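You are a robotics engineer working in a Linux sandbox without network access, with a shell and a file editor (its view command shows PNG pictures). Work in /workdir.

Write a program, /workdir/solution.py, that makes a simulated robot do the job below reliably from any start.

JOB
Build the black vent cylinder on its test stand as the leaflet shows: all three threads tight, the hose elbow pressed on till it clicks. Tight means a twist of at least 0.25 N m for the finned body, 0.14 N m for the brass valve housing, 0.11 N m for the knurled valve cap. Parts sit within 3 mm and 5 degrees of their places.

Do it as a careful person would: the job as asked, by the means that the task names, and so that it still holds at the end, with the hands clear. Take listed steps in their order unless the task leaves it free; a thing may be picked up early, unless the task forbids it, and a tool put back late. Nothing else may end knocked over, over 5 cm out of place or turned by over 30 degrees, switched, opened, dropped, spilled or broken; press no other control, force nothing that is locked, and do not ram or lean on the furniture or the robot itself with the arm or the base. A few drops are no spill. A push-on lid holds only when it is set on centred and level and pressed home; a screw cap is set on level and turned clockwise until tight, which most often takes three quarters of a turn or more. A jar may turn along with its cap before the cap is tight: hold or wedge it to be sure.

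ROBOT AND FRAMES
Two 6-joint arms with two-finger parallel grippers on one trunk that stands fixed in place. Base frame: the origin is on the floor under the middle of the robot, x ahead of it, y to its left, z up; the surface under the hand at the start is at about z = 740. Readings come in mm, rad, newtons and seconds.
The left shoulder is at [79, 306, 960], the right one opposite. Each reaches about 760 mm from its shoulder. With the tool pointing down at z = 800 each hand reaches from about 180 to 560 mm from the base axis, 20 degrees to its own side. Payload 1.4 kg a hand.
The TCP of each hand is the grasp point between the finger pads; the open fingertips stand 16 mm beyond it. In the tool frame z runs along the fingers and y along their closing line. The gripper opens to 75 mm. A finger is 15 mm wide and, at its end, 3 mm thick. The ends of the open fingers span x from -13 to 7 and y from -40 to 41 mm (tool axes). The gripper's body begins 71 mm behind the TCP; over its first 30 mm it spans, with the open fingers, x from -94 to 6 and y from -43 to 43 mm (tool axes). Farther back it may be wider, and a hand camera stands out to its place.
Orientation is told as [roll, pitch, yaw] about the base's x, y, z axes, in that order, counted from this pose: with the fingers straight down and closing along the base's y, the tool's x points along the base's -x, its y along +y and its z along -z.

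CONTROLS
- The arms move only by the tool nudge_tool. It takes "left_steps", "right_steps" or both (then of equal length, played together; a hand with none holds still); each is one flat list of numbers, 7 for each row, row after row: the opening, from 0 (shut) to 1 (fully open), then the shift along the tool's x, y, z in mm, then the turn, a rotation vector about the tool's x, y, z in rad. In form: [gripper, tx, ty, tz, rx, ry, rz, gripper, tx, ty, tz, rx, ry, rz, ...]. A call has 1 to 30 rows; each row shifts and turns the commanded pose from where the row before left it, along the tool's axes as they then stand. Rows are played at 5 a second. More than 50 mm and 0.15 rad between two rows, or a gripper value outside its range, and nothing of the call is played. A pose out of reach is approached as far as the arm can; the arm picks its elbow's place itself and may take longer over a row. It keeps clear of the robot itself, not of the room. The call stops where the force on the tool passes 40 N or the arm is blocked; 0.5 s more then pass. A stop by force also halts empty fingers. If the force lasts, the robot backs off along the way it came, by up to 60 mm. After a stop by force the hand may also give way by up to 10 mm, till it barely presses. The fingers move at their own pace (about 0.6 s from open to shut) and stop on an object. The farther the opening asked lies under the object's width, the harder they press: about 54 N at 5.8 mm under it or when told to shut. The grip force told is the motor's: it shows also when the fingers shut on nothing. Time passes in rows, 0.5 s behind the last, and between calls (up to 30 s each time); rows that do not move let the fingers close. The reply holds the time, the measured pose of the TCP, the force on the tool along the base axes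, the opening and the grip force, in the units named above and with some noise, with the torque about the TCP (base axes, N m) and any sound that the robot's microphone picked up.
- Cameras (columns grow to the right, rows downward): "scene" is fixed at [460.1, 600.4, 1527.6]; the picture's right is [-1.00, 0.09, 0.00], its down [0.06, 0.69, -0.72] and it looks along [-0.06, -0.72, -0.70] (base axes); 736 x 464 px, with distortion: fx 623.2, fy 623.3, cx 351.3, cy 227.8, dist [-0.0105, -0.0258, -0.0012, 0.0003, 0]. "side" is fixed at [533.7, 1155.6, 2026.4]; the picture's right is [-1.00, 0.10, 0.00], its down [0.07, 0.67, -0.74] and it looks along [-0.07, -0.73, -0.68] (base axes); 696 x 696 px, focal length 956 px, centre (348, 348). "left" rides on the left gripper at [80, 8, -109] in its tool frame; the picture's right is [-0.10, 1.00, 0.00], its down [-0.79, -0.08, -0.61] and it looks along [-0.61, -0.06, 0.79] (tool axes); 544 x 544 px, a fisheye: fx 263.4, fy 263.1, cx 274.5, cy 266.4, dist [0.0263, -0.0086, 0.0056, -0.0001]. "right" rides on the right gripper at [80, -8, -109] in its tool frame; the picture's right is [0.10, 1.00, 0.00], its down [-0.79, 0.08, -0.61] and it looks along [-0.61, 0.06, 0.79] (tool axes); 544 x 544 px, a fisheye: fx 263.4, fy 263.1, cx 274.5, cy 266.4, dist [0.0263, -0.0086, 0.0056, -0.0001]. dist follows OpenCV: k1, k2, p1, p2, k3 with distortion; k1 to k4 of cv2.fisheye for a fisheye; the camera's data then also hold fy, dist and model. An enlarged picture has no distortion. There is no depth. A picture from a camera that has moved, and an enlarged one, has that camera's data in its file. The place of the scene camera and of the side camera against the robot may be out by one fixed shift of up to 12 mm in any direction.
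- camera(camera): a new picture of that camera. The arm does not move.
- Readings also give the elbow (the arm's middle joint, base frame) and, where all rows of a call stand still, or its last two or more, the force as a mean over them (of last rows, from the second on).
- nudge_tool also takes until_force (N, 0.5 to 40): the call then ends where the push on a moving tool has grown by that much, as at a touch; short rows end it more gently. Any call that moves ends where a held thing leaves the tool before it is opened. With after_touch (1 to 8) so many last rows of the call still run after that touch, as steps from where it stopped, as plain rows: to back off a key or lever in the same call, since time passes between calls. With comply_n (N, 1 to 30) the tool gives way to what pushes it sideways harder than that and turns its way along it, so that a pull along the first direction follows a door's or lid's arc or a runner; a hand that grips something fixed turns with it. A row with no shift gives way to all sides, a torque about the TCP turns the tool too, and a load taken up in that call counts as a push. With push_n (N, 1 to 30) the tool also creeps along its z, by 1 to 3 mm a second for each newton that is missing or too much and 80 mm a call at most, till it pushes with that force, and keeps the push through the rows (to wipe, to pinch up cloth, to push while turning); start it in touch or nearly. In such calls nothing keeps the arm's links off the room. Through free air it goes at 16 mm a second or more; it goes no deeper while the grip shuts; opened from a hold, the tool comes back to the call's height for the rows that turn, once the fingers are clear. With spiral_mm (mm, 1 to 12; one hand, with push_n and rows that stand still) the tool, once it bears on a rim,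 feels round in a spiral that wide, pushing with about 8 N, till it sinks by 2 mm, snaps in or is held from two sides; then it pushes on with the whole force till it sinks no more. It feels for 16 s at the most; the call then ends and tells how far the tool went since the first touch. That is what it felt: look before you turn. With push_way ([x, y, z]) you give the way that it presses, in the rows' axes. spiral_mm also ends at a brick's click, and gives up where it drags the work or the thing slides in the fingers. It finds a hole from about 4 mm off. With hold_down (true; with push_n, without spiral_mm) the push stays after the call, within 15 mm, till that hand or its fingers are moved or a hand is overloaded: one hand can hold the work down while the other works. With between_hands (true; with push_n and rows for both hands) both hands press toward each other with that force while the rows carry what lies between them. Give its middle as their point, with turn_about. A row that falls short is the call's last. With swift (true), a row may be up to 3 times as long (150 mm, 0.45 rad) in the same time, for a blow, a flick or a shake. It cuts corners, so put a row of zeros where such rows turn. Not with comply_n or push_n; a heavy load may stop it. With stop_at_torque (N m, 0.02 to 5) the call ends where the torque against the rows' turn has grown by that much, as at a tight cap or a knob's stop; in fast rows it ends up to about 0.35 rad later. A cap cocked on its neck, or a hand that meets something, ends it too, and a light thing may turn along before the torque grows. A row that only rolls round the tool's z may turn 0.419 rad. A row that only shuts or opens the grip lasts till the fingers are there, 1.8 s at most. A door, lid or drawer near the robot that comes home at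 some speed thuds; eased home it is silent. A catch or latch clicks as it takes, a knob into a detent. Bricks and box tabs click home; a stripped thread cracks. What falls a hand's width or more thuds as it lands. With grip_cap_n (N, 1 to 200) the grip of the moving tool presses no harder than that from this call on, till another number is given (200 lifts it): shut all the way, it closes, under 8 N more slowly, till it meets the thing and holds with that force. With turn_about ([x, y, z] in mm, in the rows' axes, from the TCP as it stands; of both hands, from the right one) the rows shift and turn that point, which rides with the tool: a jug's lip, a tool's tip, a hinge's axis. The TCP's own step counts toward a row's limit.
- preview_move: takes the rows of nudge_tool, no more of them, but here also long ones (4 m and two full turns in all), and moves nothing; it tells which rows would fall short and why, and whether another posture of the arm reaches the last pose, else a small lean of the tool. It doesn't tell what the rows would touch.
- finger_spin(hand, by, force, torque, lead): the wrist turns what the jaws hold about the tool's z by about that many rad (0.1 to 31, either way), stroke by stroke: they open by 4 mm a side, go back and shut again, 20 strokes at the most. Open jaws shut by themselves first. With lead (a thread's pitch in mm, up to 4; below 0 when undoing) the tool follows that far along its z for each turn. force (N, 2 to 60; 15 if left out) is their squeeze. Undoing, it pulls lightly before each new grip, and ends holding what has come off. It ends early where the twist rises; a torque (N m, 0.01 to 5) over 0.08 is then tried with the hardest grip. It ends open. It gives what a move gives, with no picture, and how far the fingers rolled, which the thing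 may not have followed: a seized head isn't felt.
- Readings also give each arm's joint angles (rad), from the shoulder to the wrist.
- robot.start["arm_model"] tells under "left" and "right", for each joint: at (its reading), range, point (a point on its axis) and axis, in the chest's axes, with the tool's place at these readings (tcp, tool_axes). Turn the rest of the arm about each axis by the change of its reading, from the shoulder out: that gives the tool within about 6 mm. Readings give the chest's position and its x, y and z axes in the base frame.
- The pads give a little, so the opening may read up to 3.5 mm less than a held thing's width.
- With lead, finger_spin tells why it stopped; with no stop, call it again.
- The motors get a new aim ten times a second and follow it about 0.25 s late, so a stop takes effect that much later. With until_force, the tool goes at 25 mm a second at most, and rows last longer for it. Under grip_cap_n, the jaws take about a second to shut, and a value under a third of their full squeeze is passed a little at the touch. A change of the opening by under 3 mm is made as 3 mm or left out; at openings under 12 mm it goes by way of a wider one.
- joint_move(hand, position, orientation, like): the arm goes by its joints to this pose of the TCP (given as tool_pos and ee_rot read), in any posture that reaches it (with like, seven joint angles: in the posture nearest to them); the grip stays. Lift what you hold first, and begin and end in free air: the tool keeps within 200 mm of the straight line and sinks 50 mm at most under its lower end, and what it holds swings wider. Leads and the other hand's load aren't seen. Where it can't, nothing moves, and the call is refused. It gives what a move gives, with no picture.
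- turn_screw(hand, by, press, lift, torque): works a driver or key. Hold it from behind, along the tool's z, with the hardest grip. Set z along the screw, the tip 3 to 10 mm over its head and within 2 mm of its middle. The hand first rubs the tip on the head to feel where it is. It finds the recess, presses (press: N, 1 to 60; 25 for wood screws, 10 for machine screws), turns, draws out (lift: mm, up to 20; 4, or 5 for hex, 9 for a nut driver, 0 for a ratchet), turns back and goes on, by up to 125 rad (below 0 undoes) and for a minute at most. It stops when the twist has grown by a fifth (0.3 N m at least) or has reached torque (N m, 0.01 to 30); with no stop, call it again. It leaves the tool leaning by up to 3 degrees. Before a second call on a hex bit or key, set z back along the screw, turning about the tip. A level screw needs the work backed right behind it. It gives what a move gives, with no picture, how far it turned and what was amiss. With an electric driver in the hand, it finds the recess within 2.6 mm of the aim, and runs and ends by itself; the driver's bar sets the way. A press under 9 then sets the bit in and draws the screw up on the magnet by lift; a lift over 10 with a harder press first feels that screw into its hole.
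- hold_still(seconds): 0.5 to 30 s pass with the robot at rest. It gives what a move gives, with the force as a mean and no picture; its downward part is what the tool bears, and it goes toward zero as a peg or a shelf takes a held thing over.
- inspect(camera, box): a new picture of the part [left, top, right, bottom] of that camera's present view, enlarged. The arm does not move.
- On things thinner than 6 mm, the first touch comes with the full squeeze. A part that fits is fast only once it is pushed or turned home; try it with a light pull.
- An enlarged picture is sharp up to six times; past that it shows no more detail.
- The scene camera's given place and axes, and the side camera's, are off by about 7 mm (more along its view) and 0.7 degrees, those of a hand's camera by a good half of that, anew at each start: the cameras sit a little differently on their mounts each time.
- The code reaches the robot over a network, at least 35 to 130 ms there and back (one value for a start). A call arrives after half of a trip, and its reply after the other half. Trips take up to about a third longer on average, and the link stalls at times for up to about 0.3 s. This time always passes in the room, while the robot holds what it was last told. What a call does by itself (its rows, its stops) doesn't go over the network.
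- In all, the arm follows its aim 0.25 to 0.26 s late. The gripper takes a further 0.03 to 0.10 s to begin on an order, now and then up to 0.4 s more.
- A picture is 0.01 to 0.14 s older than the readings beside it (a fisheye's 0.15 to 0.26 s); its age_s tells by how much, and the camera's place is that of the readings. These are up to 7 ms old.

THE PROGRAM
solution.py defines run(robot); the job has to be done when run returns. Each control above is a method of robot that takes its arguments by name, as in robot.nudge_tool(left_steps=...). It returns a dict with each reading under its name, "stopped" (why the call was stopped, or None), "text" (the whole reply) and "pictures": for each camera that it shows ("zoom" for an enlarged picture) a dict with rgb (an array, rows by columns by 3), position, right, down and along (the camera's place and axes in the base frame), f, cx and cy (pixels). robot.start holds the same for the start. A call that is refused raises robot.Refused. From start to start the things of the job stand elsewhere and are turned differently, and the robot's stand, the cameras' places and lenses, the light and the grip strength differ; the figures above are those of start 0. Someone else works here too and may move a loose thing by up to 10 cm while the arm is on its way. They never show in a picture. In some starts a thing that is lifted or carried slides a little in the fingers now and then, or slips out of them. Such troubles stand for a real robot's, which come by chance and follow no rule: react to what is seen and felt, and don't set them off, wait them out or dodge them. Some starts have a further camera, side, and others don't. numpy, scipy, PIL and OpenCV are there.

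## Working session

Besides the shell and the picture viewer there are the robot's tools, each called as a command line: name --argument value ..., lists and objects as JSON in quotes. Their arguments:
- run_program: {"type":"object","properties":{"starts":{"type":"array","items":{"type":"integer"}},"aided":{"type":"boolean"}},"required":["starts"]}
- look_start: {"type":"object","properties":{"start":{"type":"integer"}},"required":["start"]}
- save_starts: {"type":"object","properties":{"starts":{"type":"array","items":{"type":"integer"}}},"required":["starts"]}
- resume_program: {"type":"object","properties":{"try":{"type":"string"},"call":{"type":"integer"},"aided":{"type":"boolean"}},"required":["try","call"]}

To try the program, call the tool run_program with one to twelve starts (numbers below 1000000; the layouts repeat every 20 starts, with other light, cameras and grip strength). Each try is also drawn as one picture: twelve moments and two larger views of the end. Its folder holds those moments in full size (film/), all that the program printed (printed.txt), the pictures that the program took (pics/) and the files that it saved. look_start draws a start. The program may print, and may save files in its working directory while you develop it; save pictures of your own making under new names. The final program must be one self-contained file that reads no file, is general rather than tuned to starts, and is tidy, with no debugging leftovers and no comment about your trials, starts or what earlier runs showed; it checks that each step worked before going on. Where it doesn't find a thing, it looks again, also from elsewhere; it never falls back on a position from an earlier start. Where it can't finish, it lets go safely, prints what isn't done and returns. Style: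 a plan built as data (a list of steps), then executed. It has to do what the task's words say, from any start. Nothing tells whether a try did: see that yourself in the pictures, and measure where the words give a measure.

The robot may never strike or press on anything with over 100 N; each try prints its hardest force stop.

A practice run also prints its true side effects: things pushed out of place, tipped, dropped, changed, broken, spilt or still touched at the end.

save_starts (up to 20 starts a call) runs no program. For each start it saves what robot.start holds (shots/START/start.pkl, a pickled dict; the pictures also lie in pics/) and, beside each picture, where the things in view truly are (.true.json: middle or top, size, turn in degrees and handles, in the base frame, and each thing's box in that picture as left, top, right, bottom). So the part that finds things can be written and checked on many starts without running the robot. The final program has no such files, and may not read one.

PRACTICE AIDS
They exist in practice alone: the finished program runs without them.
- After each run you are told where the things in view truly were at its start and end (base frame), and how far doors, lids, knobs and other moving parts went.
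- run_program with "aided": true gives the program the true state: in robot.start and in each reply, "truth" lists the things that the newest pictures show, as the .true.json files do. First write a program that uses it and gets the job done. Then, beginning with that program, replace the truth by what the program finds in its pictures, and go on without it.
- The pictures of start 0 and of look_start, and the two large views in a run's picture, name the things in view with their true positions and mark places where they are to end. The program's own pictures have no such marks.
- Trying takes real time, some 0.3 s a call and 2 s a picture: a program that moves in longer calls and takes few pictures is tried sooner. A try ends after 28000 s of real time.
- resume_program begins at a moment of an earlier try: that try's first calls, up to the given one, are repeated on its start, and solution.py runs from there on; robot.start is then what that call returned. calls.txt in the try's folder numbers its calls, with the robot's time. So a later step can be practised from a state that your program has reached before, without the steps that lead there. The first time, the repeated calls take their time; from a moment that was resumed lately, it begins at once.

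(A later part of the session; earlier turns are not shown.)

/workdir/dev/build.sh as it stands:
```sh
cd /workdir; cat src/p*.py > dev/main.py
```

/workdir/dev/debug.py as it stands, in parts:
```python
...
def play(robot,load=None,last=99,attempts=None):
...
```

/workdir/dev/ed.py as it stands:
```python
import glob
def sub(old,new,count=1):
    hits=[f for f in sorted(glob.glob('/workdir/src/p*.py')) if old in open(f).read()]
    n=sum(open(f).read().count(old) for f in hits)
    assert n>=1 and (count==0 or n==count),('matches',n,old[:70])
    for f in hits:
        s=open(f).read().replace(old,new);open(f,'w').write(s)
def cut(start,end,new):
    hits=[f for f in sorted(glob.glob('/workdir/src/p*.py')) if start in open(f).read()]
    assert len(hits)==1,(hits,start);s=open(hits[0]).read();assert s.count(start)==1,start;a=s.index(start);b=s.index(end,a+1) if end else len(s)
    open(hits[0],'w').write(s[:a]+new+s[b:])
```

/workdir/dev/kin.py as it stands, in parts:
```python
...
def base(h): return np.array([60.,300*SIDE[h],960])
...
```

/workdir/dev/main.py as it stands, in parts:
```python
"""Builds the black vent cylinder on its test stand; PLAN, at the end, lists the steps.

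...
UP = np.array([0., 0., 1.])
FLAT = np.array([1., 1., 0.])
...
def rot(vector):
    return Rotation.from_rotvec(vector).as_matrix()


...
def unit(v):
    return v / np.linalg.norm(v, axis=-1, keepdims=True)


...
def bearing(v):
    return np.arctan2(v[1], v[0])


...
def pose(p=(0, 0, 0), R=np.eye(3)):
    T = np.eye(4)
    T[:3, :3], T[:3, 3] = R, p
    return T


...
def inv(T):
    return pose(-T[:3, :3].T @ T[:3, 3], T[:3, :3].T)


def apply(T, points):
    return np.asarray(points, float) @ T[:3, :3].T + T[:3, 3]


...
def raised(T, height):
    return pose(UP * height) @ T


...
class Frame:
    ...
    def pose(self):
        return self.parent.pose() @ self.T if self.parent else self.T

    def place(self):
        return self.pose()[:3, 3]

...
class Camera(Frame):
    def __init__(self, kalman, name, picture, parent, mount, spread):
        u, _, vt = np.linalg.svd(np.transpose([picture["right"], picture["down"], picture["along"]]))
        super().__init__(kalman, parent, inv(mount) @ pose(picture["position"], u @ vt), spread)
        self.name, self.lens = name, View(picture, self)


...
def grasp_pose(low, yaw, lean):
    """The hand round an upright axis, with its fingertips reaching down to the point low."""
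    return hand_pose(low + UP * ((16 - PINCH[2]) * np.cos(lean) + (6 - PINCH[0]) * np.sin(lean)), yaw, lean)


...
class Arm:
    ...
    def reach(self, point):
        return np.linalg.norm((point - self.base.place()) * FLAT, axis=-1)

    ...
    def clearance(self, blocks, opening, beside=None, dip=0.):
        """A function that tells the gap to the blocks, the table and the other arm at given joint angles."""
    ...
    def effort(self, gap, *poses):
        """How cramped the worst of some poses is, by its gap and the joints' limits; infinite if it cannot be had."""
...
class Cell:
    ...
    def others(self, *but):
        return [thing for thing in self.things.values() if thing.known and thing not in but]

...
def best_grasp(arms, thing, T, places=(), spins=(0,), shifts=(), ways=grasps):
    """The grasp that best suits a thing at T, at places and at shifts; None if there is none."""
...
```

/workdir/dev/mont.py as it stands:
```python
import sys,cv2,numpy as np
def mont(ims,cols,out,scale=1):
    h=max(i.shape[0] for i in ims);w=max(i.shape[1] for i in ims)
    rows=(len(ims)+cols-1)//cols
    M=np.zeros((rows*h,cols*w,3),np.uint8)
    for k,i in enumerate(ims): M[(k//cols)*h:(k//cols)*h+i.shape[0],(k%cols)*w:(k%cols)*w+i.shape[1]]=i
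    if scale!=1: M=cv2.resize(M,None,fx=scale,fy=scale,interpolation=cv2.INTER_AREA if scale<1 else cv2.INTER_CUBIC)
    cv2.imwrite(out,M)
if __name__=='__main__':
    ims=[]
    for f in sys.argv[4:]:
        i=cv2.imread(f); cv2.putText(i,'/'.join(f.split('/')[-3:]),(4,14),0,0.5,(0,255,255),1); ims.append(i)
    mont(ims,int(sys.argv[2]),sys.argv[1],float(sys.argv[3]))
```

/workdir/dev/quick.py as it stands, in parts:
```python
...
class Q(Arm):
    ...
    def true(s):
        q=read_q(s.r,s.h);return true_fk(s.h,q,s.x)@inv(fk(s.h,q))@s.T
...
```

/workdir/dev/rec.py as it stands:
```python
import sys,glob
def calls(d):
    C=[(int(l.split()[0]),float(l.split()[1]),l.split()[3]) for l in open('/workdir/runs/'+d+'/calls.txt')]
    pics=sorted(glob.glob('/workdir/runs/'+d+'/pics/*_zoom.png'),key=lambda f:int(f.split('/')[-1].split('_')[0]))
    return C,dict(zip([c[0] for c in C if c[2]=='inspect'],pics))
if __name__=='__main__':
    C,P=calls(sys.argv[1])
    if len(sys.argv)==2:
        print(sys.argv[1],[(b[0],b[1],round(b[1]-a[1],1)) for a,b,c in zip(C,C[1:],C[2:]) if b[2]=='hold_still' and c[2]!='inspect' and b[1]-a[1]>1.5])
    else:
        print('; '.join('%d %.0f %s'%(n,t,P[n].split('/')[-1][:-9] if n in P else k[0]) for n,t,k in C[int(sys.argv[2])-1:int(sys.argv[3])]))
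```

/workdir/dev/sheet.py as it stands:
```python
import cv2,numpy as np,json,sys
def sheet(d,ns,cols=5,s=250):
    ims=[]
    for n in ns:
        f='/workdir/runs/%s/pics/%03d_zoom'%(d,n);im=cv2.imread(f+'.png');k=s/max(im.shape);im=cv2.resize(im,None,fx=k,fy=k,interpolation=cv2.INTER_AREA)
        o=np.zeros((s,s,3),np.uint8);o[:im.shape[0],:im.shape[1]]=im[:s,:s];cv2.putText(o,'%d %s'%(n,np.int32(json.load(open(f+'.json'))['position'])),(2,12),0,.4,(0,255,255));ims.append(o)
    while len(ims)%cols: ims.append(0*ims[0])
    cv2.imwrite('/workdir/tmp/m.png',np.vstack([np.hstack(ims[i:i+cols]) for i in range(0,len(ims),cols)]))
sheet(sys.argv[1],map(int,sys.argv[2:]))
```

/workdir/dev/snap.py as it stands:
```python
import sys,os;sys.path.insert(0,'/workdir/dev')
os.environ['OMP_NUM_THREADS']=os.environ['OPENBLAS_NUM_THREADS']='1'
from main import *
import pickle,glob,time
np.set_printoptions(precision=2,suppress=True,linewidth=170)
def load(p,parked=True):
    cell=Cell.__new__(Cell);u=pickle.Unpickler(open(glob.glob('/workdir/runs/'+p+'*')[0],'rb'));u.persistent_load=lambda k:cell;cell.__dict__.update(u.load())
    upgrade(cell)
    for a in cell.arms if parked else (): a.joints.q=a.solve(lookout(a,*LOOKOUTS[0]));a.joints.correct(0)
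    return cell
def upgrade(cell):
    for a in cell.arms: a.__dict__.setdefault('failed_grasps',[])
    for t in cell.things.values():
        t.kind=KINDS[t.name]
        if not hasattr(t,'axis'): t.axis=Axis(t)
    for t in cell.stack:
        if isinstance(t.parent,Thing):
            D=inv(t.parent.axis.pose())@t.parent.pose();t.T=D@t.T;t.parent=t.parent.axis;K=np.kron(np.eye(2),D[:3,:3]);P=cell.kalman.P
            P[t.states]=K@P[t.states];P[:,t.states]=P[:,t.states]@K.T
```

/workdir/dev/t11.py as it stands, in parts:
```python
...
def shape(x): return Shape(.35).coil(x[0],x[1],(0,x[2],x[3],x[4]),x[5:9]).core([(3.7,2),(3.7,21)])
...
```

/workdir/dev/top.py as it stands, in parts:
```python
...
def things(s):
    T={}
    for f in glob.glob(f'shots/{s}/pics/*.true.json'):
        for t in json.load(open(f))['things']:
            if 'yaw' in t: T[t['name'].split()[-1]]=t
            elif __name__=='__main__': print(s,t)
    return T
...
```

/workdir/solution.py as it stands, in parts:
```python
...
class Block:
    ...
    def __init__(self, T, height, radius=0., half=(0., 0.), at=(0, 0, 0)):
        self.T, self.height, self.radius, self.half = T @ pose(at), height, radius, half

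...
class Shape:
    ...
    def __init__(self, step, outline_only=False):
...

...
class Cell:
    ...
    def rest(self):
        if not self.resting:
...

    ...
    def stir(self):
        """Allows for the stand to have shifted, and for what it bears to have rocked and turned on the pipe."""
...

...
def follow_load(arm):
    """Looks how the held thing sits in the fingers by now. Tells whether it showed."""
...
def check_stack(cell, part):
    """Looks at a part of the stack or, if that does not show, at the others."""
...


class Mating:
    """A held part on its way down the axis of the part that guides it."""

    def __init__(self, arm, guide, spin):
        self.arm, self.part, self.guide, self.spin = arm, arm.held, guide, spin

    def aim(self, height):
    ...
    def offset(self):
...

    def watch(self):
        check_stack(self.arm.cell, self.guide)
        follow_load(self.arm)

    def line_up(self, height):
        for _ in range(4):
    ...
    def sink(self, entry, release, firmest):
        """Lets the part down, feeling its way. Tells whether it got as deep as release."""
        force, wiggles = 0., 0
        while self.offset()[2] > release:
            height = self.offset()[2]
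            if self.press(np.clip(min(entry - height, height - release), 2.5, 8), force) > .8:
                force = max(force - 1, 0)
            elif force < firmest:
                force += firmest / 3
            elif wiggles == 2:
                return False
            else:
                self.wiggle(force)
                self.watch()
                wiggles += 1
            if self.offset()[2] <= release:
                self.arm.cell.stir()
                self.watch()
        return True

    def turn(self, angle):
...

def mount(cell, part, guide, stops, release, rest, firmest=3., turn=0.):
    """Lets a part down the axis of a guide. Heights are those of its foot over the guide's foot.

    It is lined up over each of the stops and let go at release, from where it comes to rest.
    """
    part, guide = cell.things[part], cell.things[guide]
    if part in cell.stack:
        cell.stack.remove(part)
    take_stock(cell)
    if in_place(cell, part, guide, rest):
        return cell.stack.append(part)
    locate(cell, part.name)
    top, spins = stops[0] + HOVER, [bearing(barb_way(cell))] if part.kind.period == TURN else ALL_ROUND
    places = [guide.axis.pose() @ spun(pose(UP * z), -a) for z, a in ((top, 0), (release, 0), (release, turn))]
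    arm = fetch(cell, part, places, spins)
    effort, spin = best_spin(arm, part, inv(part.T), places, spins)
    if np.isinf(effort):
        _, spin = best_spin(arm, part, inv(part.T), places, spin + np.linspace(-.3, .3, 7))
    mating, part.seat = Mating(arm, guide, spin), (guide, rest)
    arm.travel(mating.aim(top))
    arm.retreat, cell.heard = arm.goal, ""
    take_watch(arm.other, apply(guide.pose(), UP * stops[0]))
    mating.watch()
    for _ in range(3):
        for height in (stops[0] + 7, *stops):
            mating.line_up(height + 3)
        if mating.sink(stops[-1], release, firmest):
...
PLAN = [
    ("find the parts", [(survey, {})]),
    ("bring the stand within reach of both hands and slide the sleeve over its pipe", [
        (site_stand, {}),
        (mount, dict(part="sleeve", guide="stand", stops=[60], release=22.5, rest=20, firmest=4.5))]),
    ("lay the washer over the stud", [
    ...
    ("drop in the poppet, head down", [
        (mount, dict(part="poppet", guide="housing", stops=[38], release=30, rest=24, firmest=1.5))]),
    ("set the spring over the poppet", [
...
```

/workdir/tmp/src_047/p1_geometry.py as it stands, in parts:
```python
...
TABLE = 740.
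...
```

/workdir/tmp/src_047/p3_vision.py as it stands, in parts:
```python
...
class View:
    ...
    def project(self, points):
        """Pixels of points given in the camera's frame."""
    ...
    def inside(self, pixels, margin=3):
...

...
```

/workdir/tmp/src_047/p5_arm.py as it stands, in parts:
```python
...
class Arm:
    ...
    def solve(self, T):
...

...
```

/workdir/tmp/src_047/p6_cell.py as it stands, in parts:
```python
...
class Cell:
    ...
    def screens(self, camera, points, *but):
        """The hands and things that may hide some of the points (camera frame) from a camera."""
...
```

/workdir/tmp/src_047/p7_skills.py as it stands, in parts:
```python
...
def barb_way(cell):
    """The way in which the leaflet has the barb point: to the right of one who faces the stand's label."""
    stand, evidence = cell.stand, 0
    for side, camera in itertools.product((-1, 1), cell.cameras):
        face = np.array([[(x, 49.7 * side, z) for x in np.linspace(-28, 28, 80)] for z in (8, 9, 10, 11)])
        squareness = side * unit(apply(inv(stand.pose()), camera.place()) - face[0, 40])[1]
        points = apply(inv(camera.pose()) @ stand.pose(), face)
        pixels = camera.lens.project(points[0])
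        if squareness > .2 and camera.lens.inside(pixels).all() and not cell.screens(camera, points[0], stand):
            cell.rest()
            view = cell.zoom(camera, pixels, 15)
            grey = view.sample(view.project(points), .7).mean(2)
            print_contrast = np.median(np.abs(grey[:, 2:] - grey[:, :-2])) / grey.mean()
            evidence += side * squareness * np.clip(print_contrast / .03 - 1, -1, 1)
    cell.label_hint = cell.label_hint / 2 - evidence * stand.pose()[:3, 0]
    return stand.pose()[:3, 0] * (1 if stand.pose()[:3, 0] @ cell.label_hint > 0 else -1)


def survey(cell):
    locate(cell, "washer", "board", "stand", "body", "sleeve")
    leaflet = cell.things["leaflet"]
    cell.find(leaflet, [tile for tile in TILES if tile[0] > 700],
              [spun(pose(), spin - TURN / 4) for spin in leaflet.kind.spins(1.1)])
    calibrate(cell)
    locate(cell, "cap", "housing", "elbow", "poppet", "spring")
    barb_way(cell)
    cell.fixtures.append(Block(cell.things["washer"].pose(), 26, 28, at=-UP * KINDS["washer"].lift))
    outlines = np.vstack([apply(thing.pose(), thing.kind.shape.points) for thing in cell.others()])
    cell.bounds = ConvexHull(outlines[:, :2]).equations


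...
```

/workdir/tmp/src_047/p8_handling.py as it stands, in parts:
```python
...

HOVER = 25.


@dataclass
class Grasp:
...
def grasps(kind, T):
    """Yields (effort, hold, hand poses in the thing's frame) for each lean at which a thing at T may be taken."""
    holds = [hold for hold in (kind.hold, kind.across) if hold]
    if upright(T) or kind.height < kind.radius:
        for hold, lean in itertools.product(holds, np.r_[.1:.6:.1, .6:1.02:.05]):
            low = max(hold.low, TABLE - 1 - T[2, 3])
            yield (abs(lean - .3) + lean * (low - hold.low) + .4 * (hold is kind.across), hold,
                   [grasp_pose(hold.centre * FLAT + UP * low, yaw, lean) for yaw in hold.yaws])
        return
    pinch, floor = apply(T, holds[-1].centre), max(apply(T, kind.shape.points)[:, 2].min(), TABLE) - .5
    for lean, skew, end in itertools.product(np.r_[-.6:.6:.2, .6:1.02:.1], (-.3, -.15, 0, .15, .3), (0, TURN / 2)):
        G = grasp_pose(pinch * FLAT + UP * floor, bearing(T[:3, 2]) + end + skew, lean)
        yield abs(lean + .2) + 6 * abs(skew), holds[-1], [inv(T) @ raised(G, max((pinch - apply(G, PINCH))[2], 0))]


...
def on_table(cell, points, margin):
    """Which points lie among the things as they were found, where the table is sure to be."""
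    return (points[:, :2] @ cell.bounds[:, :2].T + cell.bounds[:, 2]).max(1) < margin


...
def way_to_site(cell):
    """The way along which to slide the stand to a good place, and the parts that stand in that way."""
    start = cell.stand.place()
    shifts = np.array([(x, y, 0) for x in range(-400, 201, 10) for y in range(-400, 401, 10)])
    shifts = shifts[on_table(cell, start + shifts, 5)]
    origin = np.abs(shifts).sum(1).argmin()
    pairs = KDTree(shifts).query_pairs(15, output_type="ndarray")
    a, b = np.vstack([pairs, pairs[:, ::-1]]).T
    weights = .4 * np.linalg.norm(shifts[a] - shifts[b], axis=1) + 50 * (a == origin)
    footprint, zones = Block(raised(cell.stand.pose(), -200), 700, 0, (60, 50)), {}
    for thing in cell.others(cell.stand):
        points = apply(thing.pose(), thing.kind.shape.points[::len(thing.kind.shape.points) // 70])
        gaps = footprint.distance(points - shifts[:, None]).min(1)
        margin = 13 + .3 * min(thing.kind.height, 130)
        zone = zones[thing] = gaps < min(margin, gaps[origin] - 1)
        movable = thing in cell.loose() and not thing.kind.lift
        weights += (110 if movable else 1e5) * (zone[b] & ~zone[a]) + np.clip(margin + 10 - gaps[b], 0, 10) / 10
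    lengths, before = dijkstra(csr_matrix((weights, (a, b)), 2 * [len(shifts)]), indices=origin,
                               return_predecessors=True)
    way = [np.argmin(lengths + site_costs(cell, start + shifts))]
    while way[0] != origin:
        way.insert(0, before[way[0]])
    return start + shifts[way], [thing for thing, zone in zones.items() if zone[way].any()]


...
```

View /workdir/tmp/m.png

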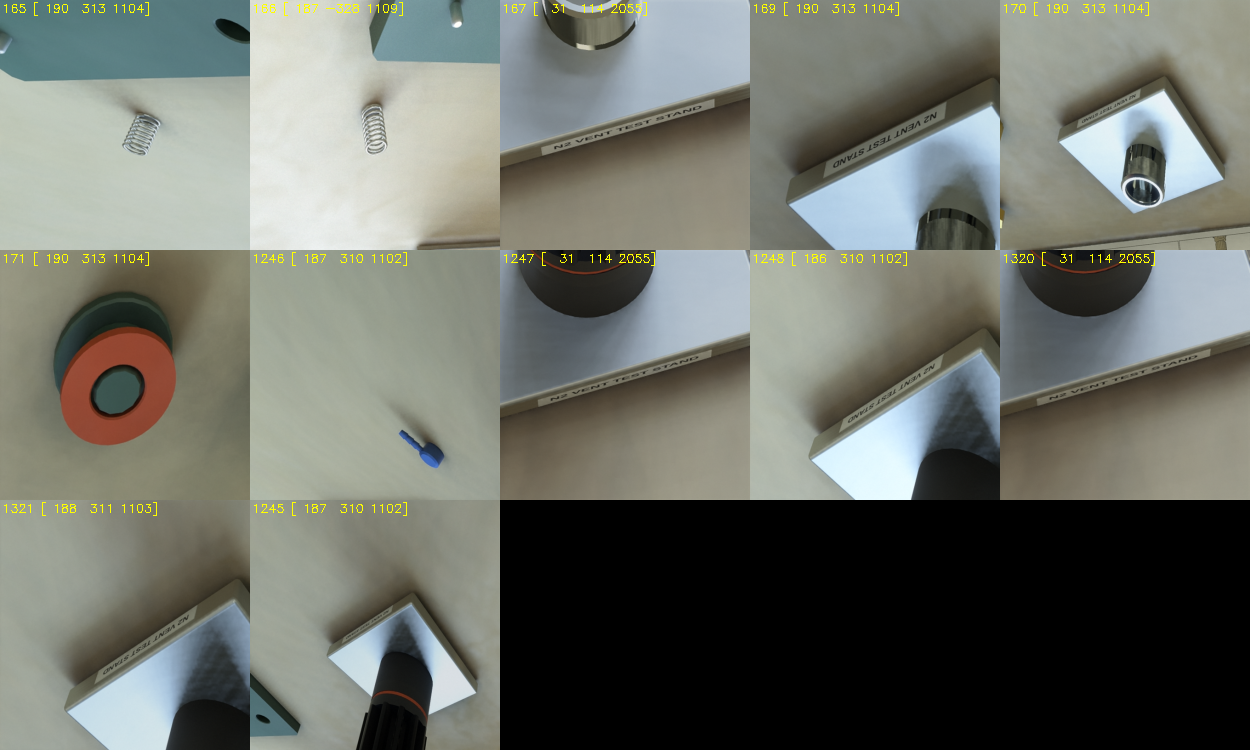

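```bash
cd /workdir; cat > tmp/lab.py <<'EOF'
import sys,glob,json,pickle;sys.path.insert(0,'/workdir/dev')
from main import *
from rec import calls
from mont import mont
from multiprocessing import Pool
START={}
for f in glob.glob('/workdir/shots/*/pics/*.true.json'):
    s=int(f.split('/')[3])%20;j=json.load(open(f))
    for t in (j if isinstance(j,list) else j.get('things',[])):
        if 'test stand' in t['name']: START[s]=(t['centre'],t['yaw'])
def one(d):
    C,P=calls(d);s=int(d.split('start')[1])%20;out=[]
    k=''.join(c[2][0] for c in C)
    import re
    ms=[m for m in re.finditer('nnh(i{0,5})(?=nhi)',k)]
    c,yaw=START[s];R=rot(UP*np.radians(yaw));S=pose((c[0],c[1],740),R)
    cand=[(n,'end') for m in ms[-2:] for n in range(m.start(1)+1,m.end(1)+1) if C[m.start(0)+1][1]-C[m.start(0)][1]>2.5]
    cand+=[(n,'start') for n in P if 90<n<330]
    f0={n:json.load(open(f'/workdir/runs/{d}/pics/000_{n}.json')) for n in ('scene','side') if glob.glob(f'/workdir/runs/{d}/pics/000_{n}.json')}
    for n,when in cand:
        j=json.load(open(P[n][:-3]+'json'));M=np.array([j['right'],j['down'],j['along']]);e=np.array(j['position'])
        name=next((q for q in f0 if np.allclose(f0[q]['position'],e,atol=1)),'hand');f=f0[name]['f'] if name in f0 else 263
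        side=1 if apply(inv(S),e)[1]>0 else -1
        face=np.array([[(x,49.7*side,z) for x in np.linspace(-28,28,80)] for z in (8,9,10,11)])
        pr=lambda F:(lambda p:p[...,:2]/p[...,2:]*j['f']+(j['cx'],j['cy']))((apply(S,F)-e)@M.T)
        px=pr(face);mid=px.reshape(-1,2).mean(0);L=np.ptp(px[0],axis=0).max()
        if when=='start' and np.abs(mid-320).max()>j['f']*(.12 if name=='hand' else .04)+100: continue
        im=cv2.imread(P[n])[...,::-1];h=np.array(im.shape[1::-1])/2
        if when=='start':
            if np.linalg.norm(mid-h)>j['f']*(.12 if name=='hand' else .035): continue
            if abs((L+30*j['f']/f)/(2*h.max())-1)>(.12 if name=='hand' else .03): continue
        out.append(dict(d=d,n=n,name=name,side=side,when=when,im=im,sq=side*unit(apply(inv(S),e)-face[0,40])[1],
            px=pr(np.array([[(x,49.7*side,z) for x in np.linspace(-28,28,80)] for z in range(3,17)]))-mid+h))
    return out
if __name__=='__main__':
    ds=[d.split('/')[-1] for d in sorted(glob.glob('/workdir/runs/04[47]_*'))]
    D=sum(Pool(8).map(one,ds),[]);D=[x for x in D if x['sq']>.19];pickle.dump(D,open('/workdir/tmp/lab.pkl','wb'));print(len(D),sum(x['when']=='end' for x in D))
    ims=[]
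    for i,x in enumerate(D):
        px=cv2.resize(x['px'].astype(np.float32),(130,30));t=cv2.remap(np.ascontiguousarray(x['im'][...,::-1]),px,None,cv2.INTER_LINEAR)
        o=np.zeros((44,134,3),np.uint8);o[13:43,:130]=t;cv2.putText(o,'%d %s %s %s'%(i,x['d'][-3:],x['name'][:2],'L' if x['side']<0 else 'B'),(0,10),0,.38,(0,255,255));ims.append(o)
    mont(ims,10,'/workdir/tmp/m.png')
EOF
timeout 200 python tmp/lab.py
cat > tmp/reach.py <<'EOF'
import sys;sys.path.insert(0,'/workdir/dev')
from snap import *
cell=load('045_start404/step01');arm=cell.arms[1];st=cell.stand
print(st.place(),arm.base.place(),arm.joints.offsets)
d=unit((np.array([742,-72,0])-arm.base.place())*FLAT);R=st.pose()[:3,:3]
for low,off in ((28,0),(38,0),(45,0),(38,5),(45,5)):
  out=[]
  for lean in (.9,1.,1.1,1.2,1.3,1.4):
    best=0
    for r in range(640,800,3):
        T=pose(arm.base.place()*FLAT+d*r+UP*740,R)
        gap=arm.clearance([],59,dip=15)
        G=grasp_pose(T[:3,3]+UP*low-off*d,bearing(d),lean)
        if np.isfinite(arm.effort(gap,G,raised(G,57))): best=r
    out.append(best)
  print(low,off,out)
st.T=pose((742,-72,740),R);print(arm.reach(st.place()),best_grasp(cell.arms,st,st.pose()))
print([(t.name,t.place()) for t in cell.others()])
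EOF
python tmp/reach.py
```

```text
65 41
[ 676.74 -104.13  740.  ] [  59.5  -301.5   955.47] [-0.01  0.   -0.    0.02 -0.02  0.06]
28 0 [694, 715, 733, 0, 0, 0]
38 0 [694, 712, 730, 0, 0, 0]
45 0 [691, 712, 730, 745, 0, 0]
38 5 [697, 718, 736, 0, 0, 0]
45 5 [697, 718, 736, 751, 0, 0]
720.0582905090073 None
[('washer', array([732.83, 188.72, 762.  ])), ('board', array([ 377.41, -246.42,  740.  ])), ('stand', array([742., -72., 740.])), ('body', array([474.47,  36.45, 740.  ])), ('sleeve', array([530.76, -57.13, 740.  ])), ('cap', array([ 484.9 , -305.25,  740.  ])), ('housing', array([ 335.39, -151.65,  740.  ])), ('elbow', array([ 422.24, -321.72,  740.  ])), ('poppet', array([358.05, -95.91, 740.  ])), ('spring', array([432.23, -63.13, 740.  ])), ('leaflet', array([ 744.44, -343.69,  740.  ]))]
```

View /workdir/tmp/m.png

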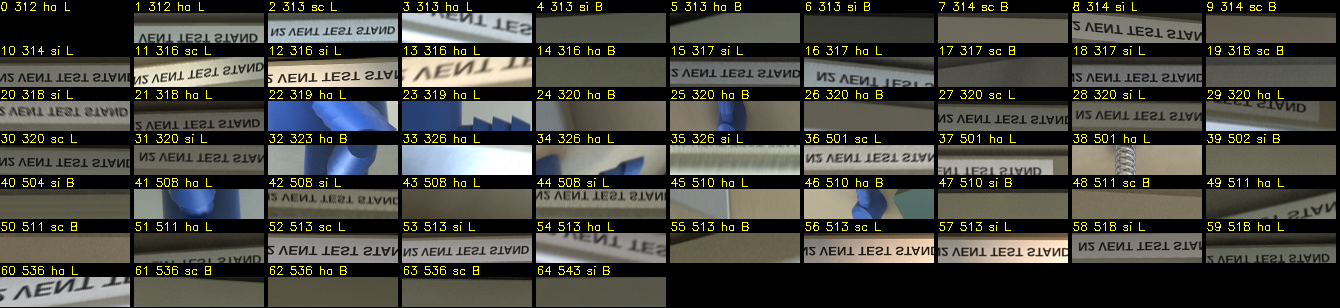

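```bash
cd /workdir; cat > tmp/lab2.py <<'EOF'
import pickle,cv2,numpy as np
D=pickle.load(open('/workdir/tmp/lab.pkl','rb'));bad={0,3,13,22,23,25,29,32,33,34,35,38,41,43,45,46,54,60}
R={-1:[],1:[]}
for i,x in enumerate(D):
    if i in bad: continue
    g=cv2.remap(cv2.GaussianBlur(16*np.sqrt(x['im'].astype(np.float32)+10),(0,0),.7),x['px'].astype(np.float32),None,cv2.INTER_LINEAR).mean(2)
    d=np.abs(g[:,2:]-g[:,:-2])
    R[x['side']].append((i,np.median(d[5:9])/g[5:9].mean(),np.median(d[2:11],1).max()/g[2:11].mean()))
for s in R:
    print(s,' '.join('%d:%.3f/%.3f'%r for r in R[s]))
EOF
python tmp/lab2.py; python dev/rec.py 047_start511; python dev/rec.py 047_start502
```

```text
-1 1:0.003/0.234 2:0.048/0.200 8:0.061/0.183 10:0.008/0.246 11:0.062/0.092 12:0.012/0.307 15:0.113/0.190 16:0.010/0.065 18:0.014/0.235 20:0.037/0.137 21:0.007/0.153 27:0.059/0.235 28:0.182/0.200 30:0.097/0.314 31:0.100/0.188 36:0.094/0.161 37:0.005/0.106 42:0.023/0.136 44:0.012/0.191 49:0.012/0.039 51:0.016/0.017 52:0.121/0.279 53:0.075/0.226 56:0.103/0.284 57:0.017/0.229 58:0.122/0.212 59:0.007/0.124
1 4:0.003/0.003 5:0.002/0.004 6:0.004/0.005 7:0.002/0.007 9:0.003/0.003 14:0.004/0.005 17:0.007/0.010 19:0.006/0.008 24:0.009/0.009 26:0.002/0.003 39:0.006/0.007 40:0.002/0.010 47:0.004/0.006 48:0.005/0.007 50:0.006/0.007 55:0.005/0.007 61:0.005/0.006 62:0.002/0.002 63:0.005/0.007 64:0.002/0.003
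047_start511 [(1069, 933.7, 2.1), (1263, 1094.5, 2.2), (1316, 1141.3, 2.0)]
047_start502 [(1353, 1311.0, 2.2)]
```

```bash
cd /workdir/dev; python - <<'EOF'
from ed import *
sub('''for x in np.linspace(-28, 28, 80)] for z in (8, 9, 10, 11)])''','''for x in np.linspace(-28, 28, 80)] for z in range(5, 14)])''')
sub('''        pixels = camera.lens.project(points[0])
        if squareness > .2 and camera.lens.inside(pixels).all() and not cell.screens(camera, points[0], stand):''',
'''        pixels = camera.lens.project(points[4])
        if squareness > .2 and camera.lens.inside(pixels).all() and not cell.screens(camera, points[4], stand):''')
sub('''np.median(np.abs(grey[:, 2:] - grey[:, :-2])) / grey.mean()''','''np.median(np.abs(grey[:, 2:] - grey[:, :-2]), axis=1).max() / grey.mean()''')
sub('''HOVER = 25.
''','''HOVER = 25.
LEANS = [(lean, -1) for lean in np.r_[.1:.6:.1, .6:1.02:.05]]    # with the fingertips' least height over the table
FAR_LEANS = [(1.05, 24), (1.1, 32), (1.15, 40), (1.2, 47)]       # for tall things, as the camera then hangs lowest
''')
sub('''        for hold, lean in itertools.product(holds, np.r_[.1:.6:.1, .6:1.02:.05]):
            low = max(hold.low, TABLE - 1 - T[2, 3])
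''','''        for hold, (lean, least) in itertools.product(holds, LEANS + FAR_LEANS if kind.height > 50 else LEANS):
            low = max(hold.low, TABLE + least - T[2, 3])
''')
sub('''    cell.bounds = ConvexHull(outlines[:, :2]).equations''','''    cell.bounds = ConvexHull(outlines[:, :2])''')
sub('''    return (points[:, :2] @ cell.bounds[:, :2].T + cell.bounds[:, 2]).max(1) < margin''','''    sides = cell.bounds.equations
    return (points[:, :2] @ sides[:, :2].T + sides[:, 2]).max(1) < margin''')
sub('''    start = cell.stand.place()
''','''    start = cell.stand.place()
    cell.bounds = ConvexHull([*cell.bounds.points, start[:2]])
''')
EOF
sh build.sh; cd ..; awk 'length>120' src/*.py; cat > tmp/reach.py <<'EOF'
import sys;sys.path.insert(0,'/workdir/dev')
from snap import *
cell=load('045_start404/step01');st=cell.stand;R=st.pose()[:3,:3]
cell.bounds=ConvexHull(np.vstack([apply(t.pose(), t.kind.shape.points) for t in cell.others()])[:,:2])
cell.things['sleeve'].T=pose((442,-400,740))
for p in ((677,-104),(720,-80),(742,-72),(752,-70),(765,-70)):
    st.T=pose((*p,740),R);t=time.time();way,bl=way_to_site(cell);n=len(way)
    while True:
        g=best_grasp(cell.arms,st,st.pose(),shifts=way[::-4]-way[0])
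        if g or len(way)<=4: break
        way=way[:len(way)*2//3]
    G=g and st.pose()@g.T
    print(p,round(cell.arms[1].reach(st.place())),n,len(way),way[-1],[b.name for b in bl],g and (g.arm.name,np.arccos(-G[2,2]).round(2),G[2,3].round(),g.arm.solve(G)),round(time.time()-t,1))
EOF
python tmp/reach.py; python dev/rec.py 047_start511 1040 1070; python dev/rec.py 047_start511 1235 1320
```

```text
(677, -104) 648 19 19 [ 497. -124.  740.] [] ('right', np.float64(0.8), np.float64(783.0), array([ 0.28,  1.17,  0.95,  0.22, -0.16, -0.23])) 0.7
(720, -80) 697 23 23 [ 500. -120.  740.] [] ('right', np.float64(0.95), np.float64(782.0), array([ 0.29,  1.35,  0.69,  0.15, -0.18, -0.2 ])) 0.4
(742, -72) 720 25 16 [592. -72. 740.] [] ('right', np.float64(1.05), np.float64(781.0), array([ 0.35,  1.42,  0.62,  0.04,  0.09, -0.02])) 0.6
(752, -70) 730 26 17 [592. -70. 740.] [] ('right', np.float64(1.1), np.float64(785.0), array([ 0.35,  1.46,  0.56,  0.01,  0.09, -0.02])) 0.5
(765, -70) 743 28 18 [595. -70. 740.] [] ('right', np.float64(1.2), np.float64(798.0), array([ 0.34,  1.46,  0.6 , -0.12,  0.08, -0.03])) 0.5
1040 910 n; 1041 911 n; 1042 912 n; 1043 913 h; 1044 913 1099; 1045 913 1100; 1046 914 1101; 1047 914 1102; 1048 914 1103; 1049 915 n; 1050 916 n; 1051 917 n; 1052 918 n; 1053 922 n; 1054 923 h; 1055 923 1110; 1056 923 1111; 1057 923 1112; 1058 923 1113; 1059 924 1114; 1060 925 n; 1061 929 n; 1062 930 h; 1063 930 1118; 1064 930 1119; 1065 930 1120; 1066 930 1121; 1067 930 1122; 1068 932 n; 1069 934 h; 1070 935 n
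1235 1076 n; 1236 1077 n; 1237 1078 n; 1238 1079 n; 1239 1083 n; 1240 1084 h; 1241 1084 1299; 1242 1085 1300; 1243 1085 1301; 1244 1085 1302; 1245 1085 1303; 1246 1085 1304; 1247 1086 1305; 1248 1086 1306; 1249 1086 1307; 1250 1087 n; 1251 1088 n; 1252 1090 n; 1253 1091 h; 1254 1091 1312; 1255 1091 1313; 1256 1091 1314; 1257 1091 1315; 1258 1092 1316; 1259 1092 1317; 1260 1092 1318; 1261 1092 1319; 1262 1092 1320; 1263 1094 h; 1264 1096 n; 1265 1101 n; 1266 1102 h; 1267 1102 1325; 1268 1102 1326; 1269 1103 1327; 1270 1103 1328; 1271 1103 1329; 1272 1103 1330; 1273 1104 1331; 1274 1104 1332; 1275 1105 1333; 1276 1106 1334; 1277 1107 1335; 1278 1107 1336; 1279 1108 1337; 1280 1108 1339; 1281 1109 1340; 1282 1109 1341; 1283 1109 1342; 1284 1109 1343; 1285 1110 1344; 1286 1110 1345; 1287 1110 1346; 1288 1110 1347; 1289 1110 1348; 1290 1114 n; 1291 1119 n; 1292 1120 h; 1293 1120 1352; 1294 1122 n; 1295 1122 n; 1296 1124 h; 1297 1124 1356; 1298 1125 n; 1299 1126 h; 1300 1126 1359; 1301 1127 n; 1302 1130 n; 1303 1131 n; 1304 1132 h; 1305 1132 1364; 1306 1132 1365; 1307 1133 1366; 1308 1133 1367; 1309 1137 n; 1310 1138 h; 1311 1138 1370; 1312 1138 1371; 1313 1138 1372; 1314 1138 1373; 1315 1139 n; 1316 1141 h; 1317 1142 n; 1318 1143 n; 1319 1148 n; 1320 1152 n
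```

```bash
cd /workdir; python dev/sheet.py 047_start511 1099 1100 1101 1102 1103 1118 1119 1120 1121 1122 1303 1304 1305 1306 1307 1315 1316 1317 1352 1356 1359 1364 1365 1370 1371
```

```text
(no output)
```

View /workdir/tmp/m.png

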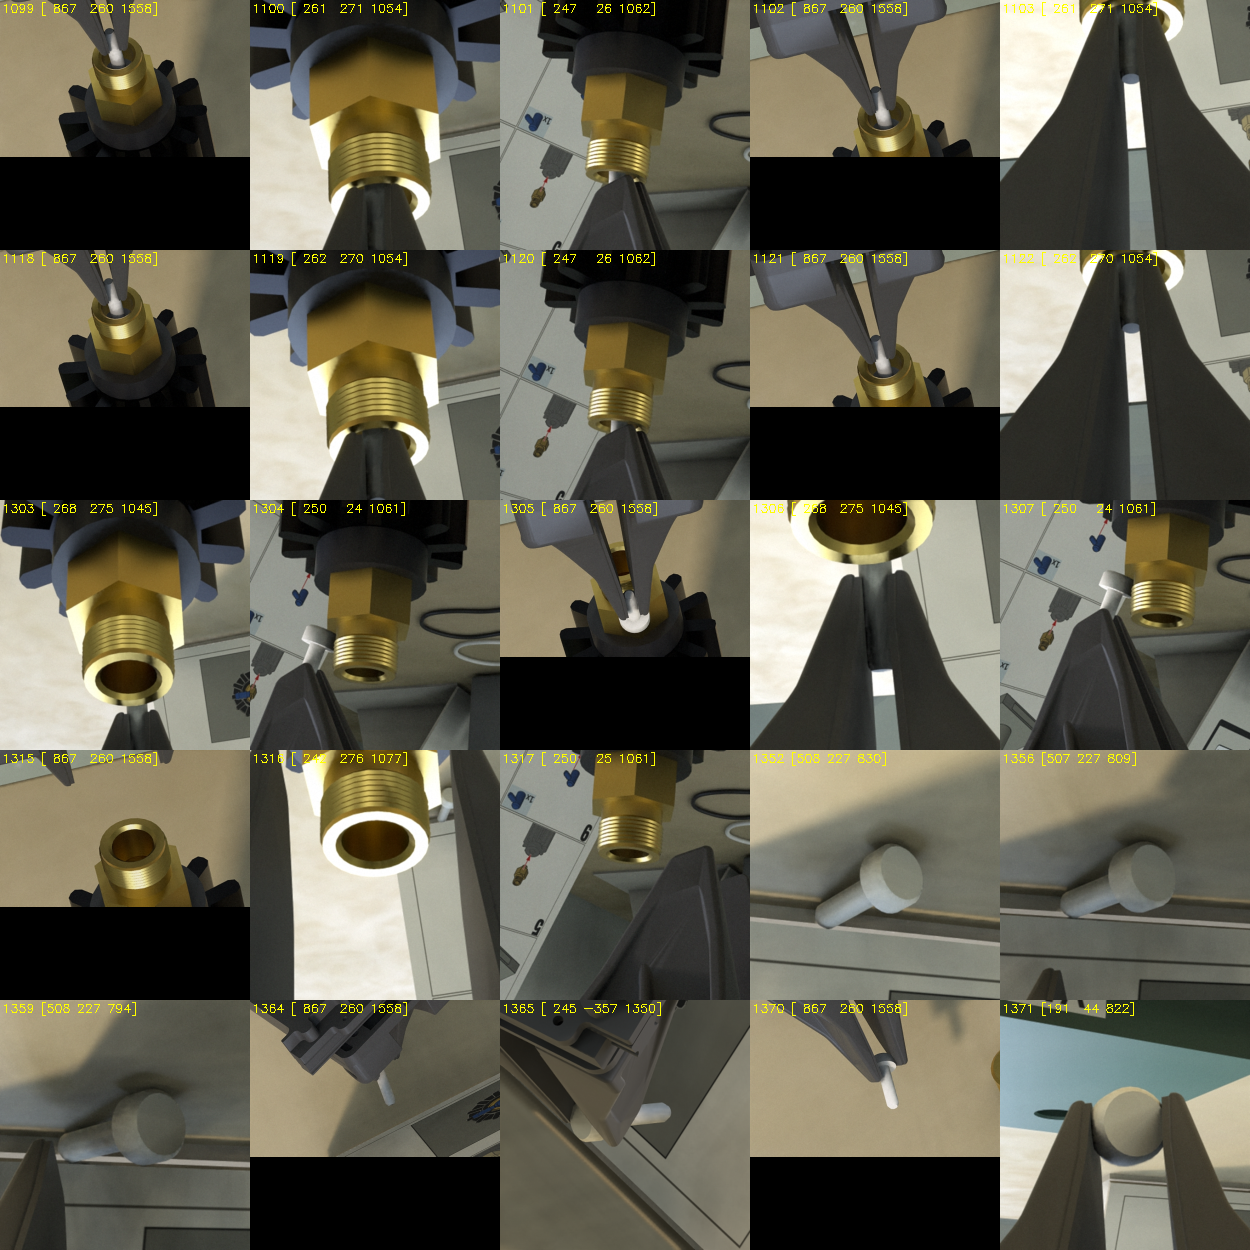

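```bash
cd /workdir; python - <<'EOF'
import sys,json;sys.path.insert(0,'dev')
from rec import calls
from mont import *
C,P=calls('047_start511');ims=[];last=0
for n in sorted(P):
    if 870<n<1252:
        j=json.load(open(P[n][:-3]+'json'))
        if np.linalg.norm(np.array(j['position'])-(248,25,1062))<15:
            if n-last>5:
                i=cv2.imread(P[n]);s=200/max(i.shape[:2]);i=cv2.resize(i,None,fx=s,fy=s,interpolation=cv2.INTER_AREA)[::-1,::-1].copy();cv2.putText(i,'%d %.0f'%(n,C[n-1][1]),(4,194),0,.45,(0,255,255),1);ims.append(i)
            last=n
print(len(ims));mont(ims,7,'tmp/m.png')
print(''.join(c[2][0] for c in C[860:1260]))
EOF
```

```text
26
iiiinnhinnhinhinnnnnnhiinnhiiiiiinnnnhiiiiiinnnhiiiiiinnnnnhiiiiiiiinnnnnnnhiiiiinnhiiiiinnnnnnnnhiiiiinnnnnnnhiiiiinnnnnnnhiiiiinnnnnnnhiiiiinnnnnhiiiiinnhiiiiinnnnnnnnhiiiiinnnnnnnhiiiiinnnnnhiiiiinnhiiiiinhnnnnnhinnhinnnnnnnnnnnhiinhiiiiinhinnnhinhinnnnnnnhiinnhiiiiiinnnhiiiiiinnnhiiiiiinnnnnnnhiiiiiiiinnnnnnhiiiiiinnhiiiiiinnnnnnnnhiiiiiinnnnnnnhiiiiiinnnnnnnhiiiiiinnnnnnnhiiiiiiiiinnnhiiiiiii
```

View /workdir/tmp/m.png

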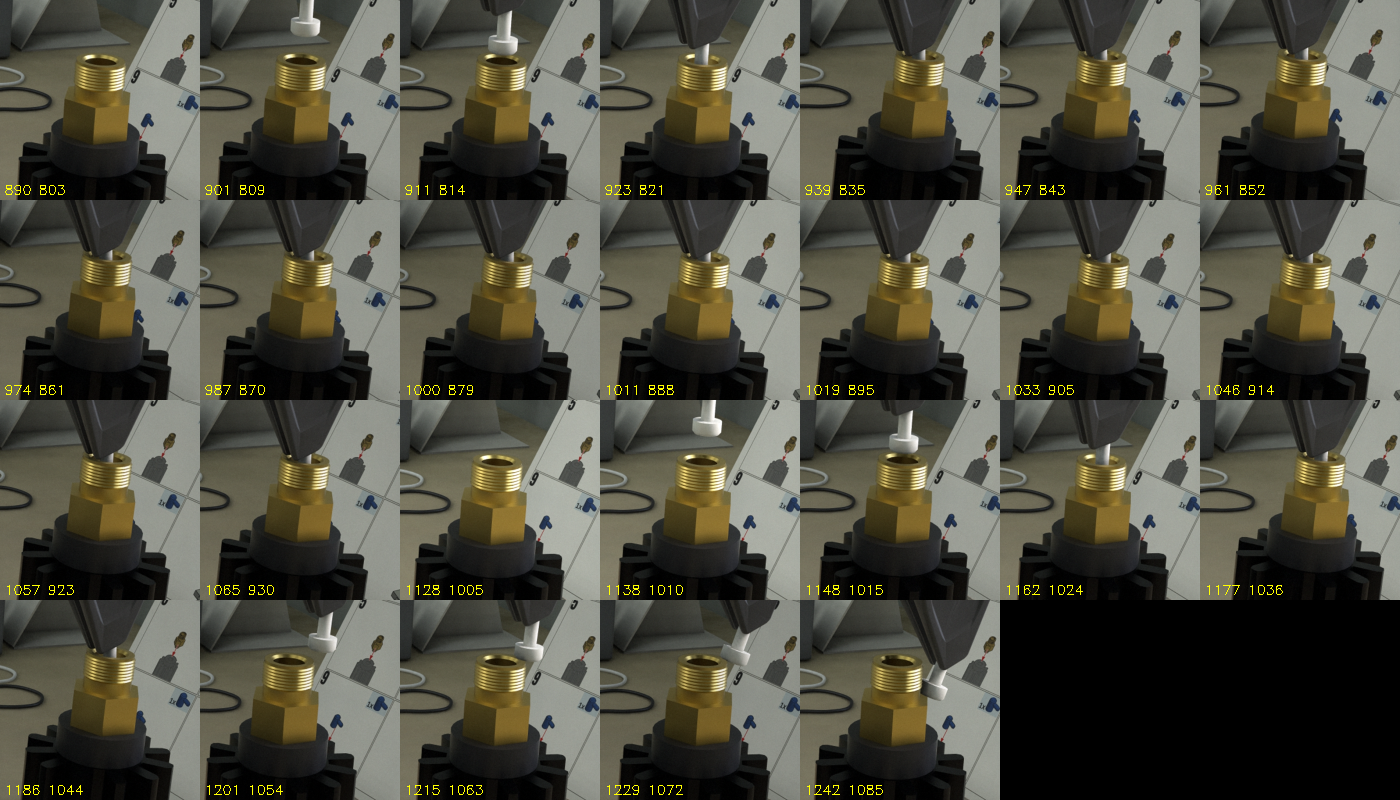

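```bash
cd /workdir/dev; python - <<'EOF'
from ed import *
sub('''    def __init__(self, arm, guide, spin):
        self.arm, self.part, self.guide, self.spin = arm, arm.held, guide, spin
''','''    def __init__(self, arm, guide, spin, hidden):
        self.arm, self.part, self.guide, self.spin, self.hidden = arm, arm.held, guide, spin, hidden
''')
sub('''        check_stack(self.arm.cell, self.guide)
        follow_load(self.arm)
''','''        check_stack(self.arm.cell, self.guide)
        if self.offset()[2] > self.hidden:
            follow_load(self.arm)
''')
sub('''Tells whether it got as deep as release."""''','''Tells whether it got as deep as release, and not beside the guide."""''')
sub('''                self.arm.cell.stir()
                self.watch()
        return True
''','''                self.arm.cell.stir()
                self.watch()
        return np.hypot(*self.offset()[:2]) < 6
''')
sub('''def mount(cell, part, guide, stops, release, rest, firmest=3., turn=0.):''','''def mount(cell, part, guide, stops, release, rest, hidden=0., firmest=3., turn=0.):''')
sub('''    It is lined up over each of the stops and let go at release, from where it comes to rest.
''','''    It is lined up over each of the stops, is out of sight under hidden, is let go at release and comes to rest.
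''')
sub('Mating(arm, guide, spin), (guide, rest)','Mating(arm, guide, spin, hidden), (guide, rest)')
sub('release=30, rest=24, firmest=1.5','release=30, rest=24, hidden=35, firmest=1.5')
EOF
sh build.sh; cd ..; awk 'length>120' src/*.py; cat > tmp/stub_048.py <<'EOF'
import sys;sys.path.insert(0,'/workdir/dev')
from debug import *
def run(robot):
    s=int(os.getcwd().split('start')[-1]);S['cap']=520
    main.PLAN[1]=(main.PLAN[1][0],main.PLAN[1][1][:1])
    play(robot,last=1 if s==504 else 0)
EOF
cp tmp/stub_048.py solution.py
```

```text
(no output)
```

run_program --starts '[504,508]' --aided true

```text
start 504: the program ran to its end; ended at 182 s after 262 calls; force stops 0; side effects: none; picture: runs/048_start504/film.png
truly, at the start (base frame, mm): vent test stand middle [679.0, -103.0, 770.0], turned -120.0 degrees; vent sleeve middle [534.0, -57.0, 776.0], turned 58.0 degrees; sealing washer middle [734.0, 190.0, 764.0], turned 151.0 degrees; valve poppet middle [361.0, -97.0, 753.0], turned -158.0 degrees; valve spring middle [436.0, -64.0, 751.0], turned 2.0 degrees; finned body middle [477.0, 36.0, 801.0], turned -39.0 degrees; brass valve housing middle [339.0, -153.0, 759.0], turned 116.0 degrees; knurled valve cap middle [489.0, -305.0, 757.0], turned 155.0 degrees; hose elbow middle [421.0, -328.0, 751.0], turned -142.0 degrees; valve parts board middle [382.0, -247.0, 753.0], turned -135.0 degrees
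truly, at the end (base frame, mm): vent test stand middle [502.0, -123.0, 770.0], turned -120.0 degrees; vent sleeve middle [446.0, -399.0, 776.0], turned 59.0 degrees; sealing washer middle [734.0, 190.0, 764.0], turned 151.0 degrees; valve poppet middle [361.0, -97.0, 753.0], turned -158.0 degrees; valve spring middle [436.0, -64.0, 751.0], turned 2.0 degrees; finned body middle [477.0, 36.0, 801.0], turned -39.0 degrees; brass valve housing middle [339.0, -153.0, 759.0], turned 116.0 degrees; knurled valve cap middle [489.0, -305.0, 757.0], turned 155.0 degrees; hose elbow middle [421.0, -328.0, 751.0], turned -142.0 degrees; valve parts board middle [382.0, -247.0, 753.0], turned -135.0 degrees
The vent cylinder is built.
cpu 30

start 508: the program ran to its end; ended at 91 s after 153 calls; force stops 0; side effects: none; picture: runs/048_start508/film.png
truly, at the start (base frame, mm): vent test stand middle [479.0, 200.0, 770.0], turned -68.0 degrees; vent sleeve middle [236.0, 128.0, 776.0], turned 76.0 degrees; sealing washer middle [428.0, 409.0, 764.0], turned 172.0 degrees; valve poppet middle [345.0, 125.0, 753.0], turned 107.0 degrees; valve spring middle [543.0, -168.0, 751.0], turned 155.0 degrees; finned body middle [430.0, 510.0, 801.0], turned -128.0 degrees; brass valve housing middle [546.0, 4.0, 759.0], turned 115.0 degrees; knurled valve cap middle [449.0, 63.0, 757.0], turned -31.0 degrees; hose elbow middle [312.0, 37.0, 751.0], turned -158.0 degrees; valve parts board middle [445.0, -105.0, 753.0], turned -90.0 degrees; washer rest middle [428.0, 409.0, 753.0], turned -98.0 degrees
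truly, at the end (base frame, mm): vent test stand middle [479.0, 200.0, 770.0], turned -68.0 degrees; vent sleeve middle [236.0, 128.0, 776.0], turned 76.0 degrees; sealing washer middle [428.0, 409.0, 764.0], turned 172.0 degrees; valve poppet middle [345.0, 125.0, 753.0], turned 107.0 degrees; valve spring middle [543.0, -168.0, 751.0], turned 155.0 degrees; finned body middle [430.0, 510.0, 801.0], turned -128.0 degrees; brass valve housing middle [546.0, 4.0, 759.0], turned 115.0 degrees; knurled valve cap middle [449.0, 63.0, 757.0], turned -31.0 degrees; hose elbow middle [312.0, 37.0, 751.0], turned -158.0 degrees; washer rest middle [428.0, 409.0, 753.0], turned -98.0 degrees; valve parts board middle [445.0, -105.0, 753.0], turned -90.0 degrees; black coax plug middle [420.0, 597.0, 747.0], turned -90.0 degrees
The vent cylinder is built.
cpu 24
```

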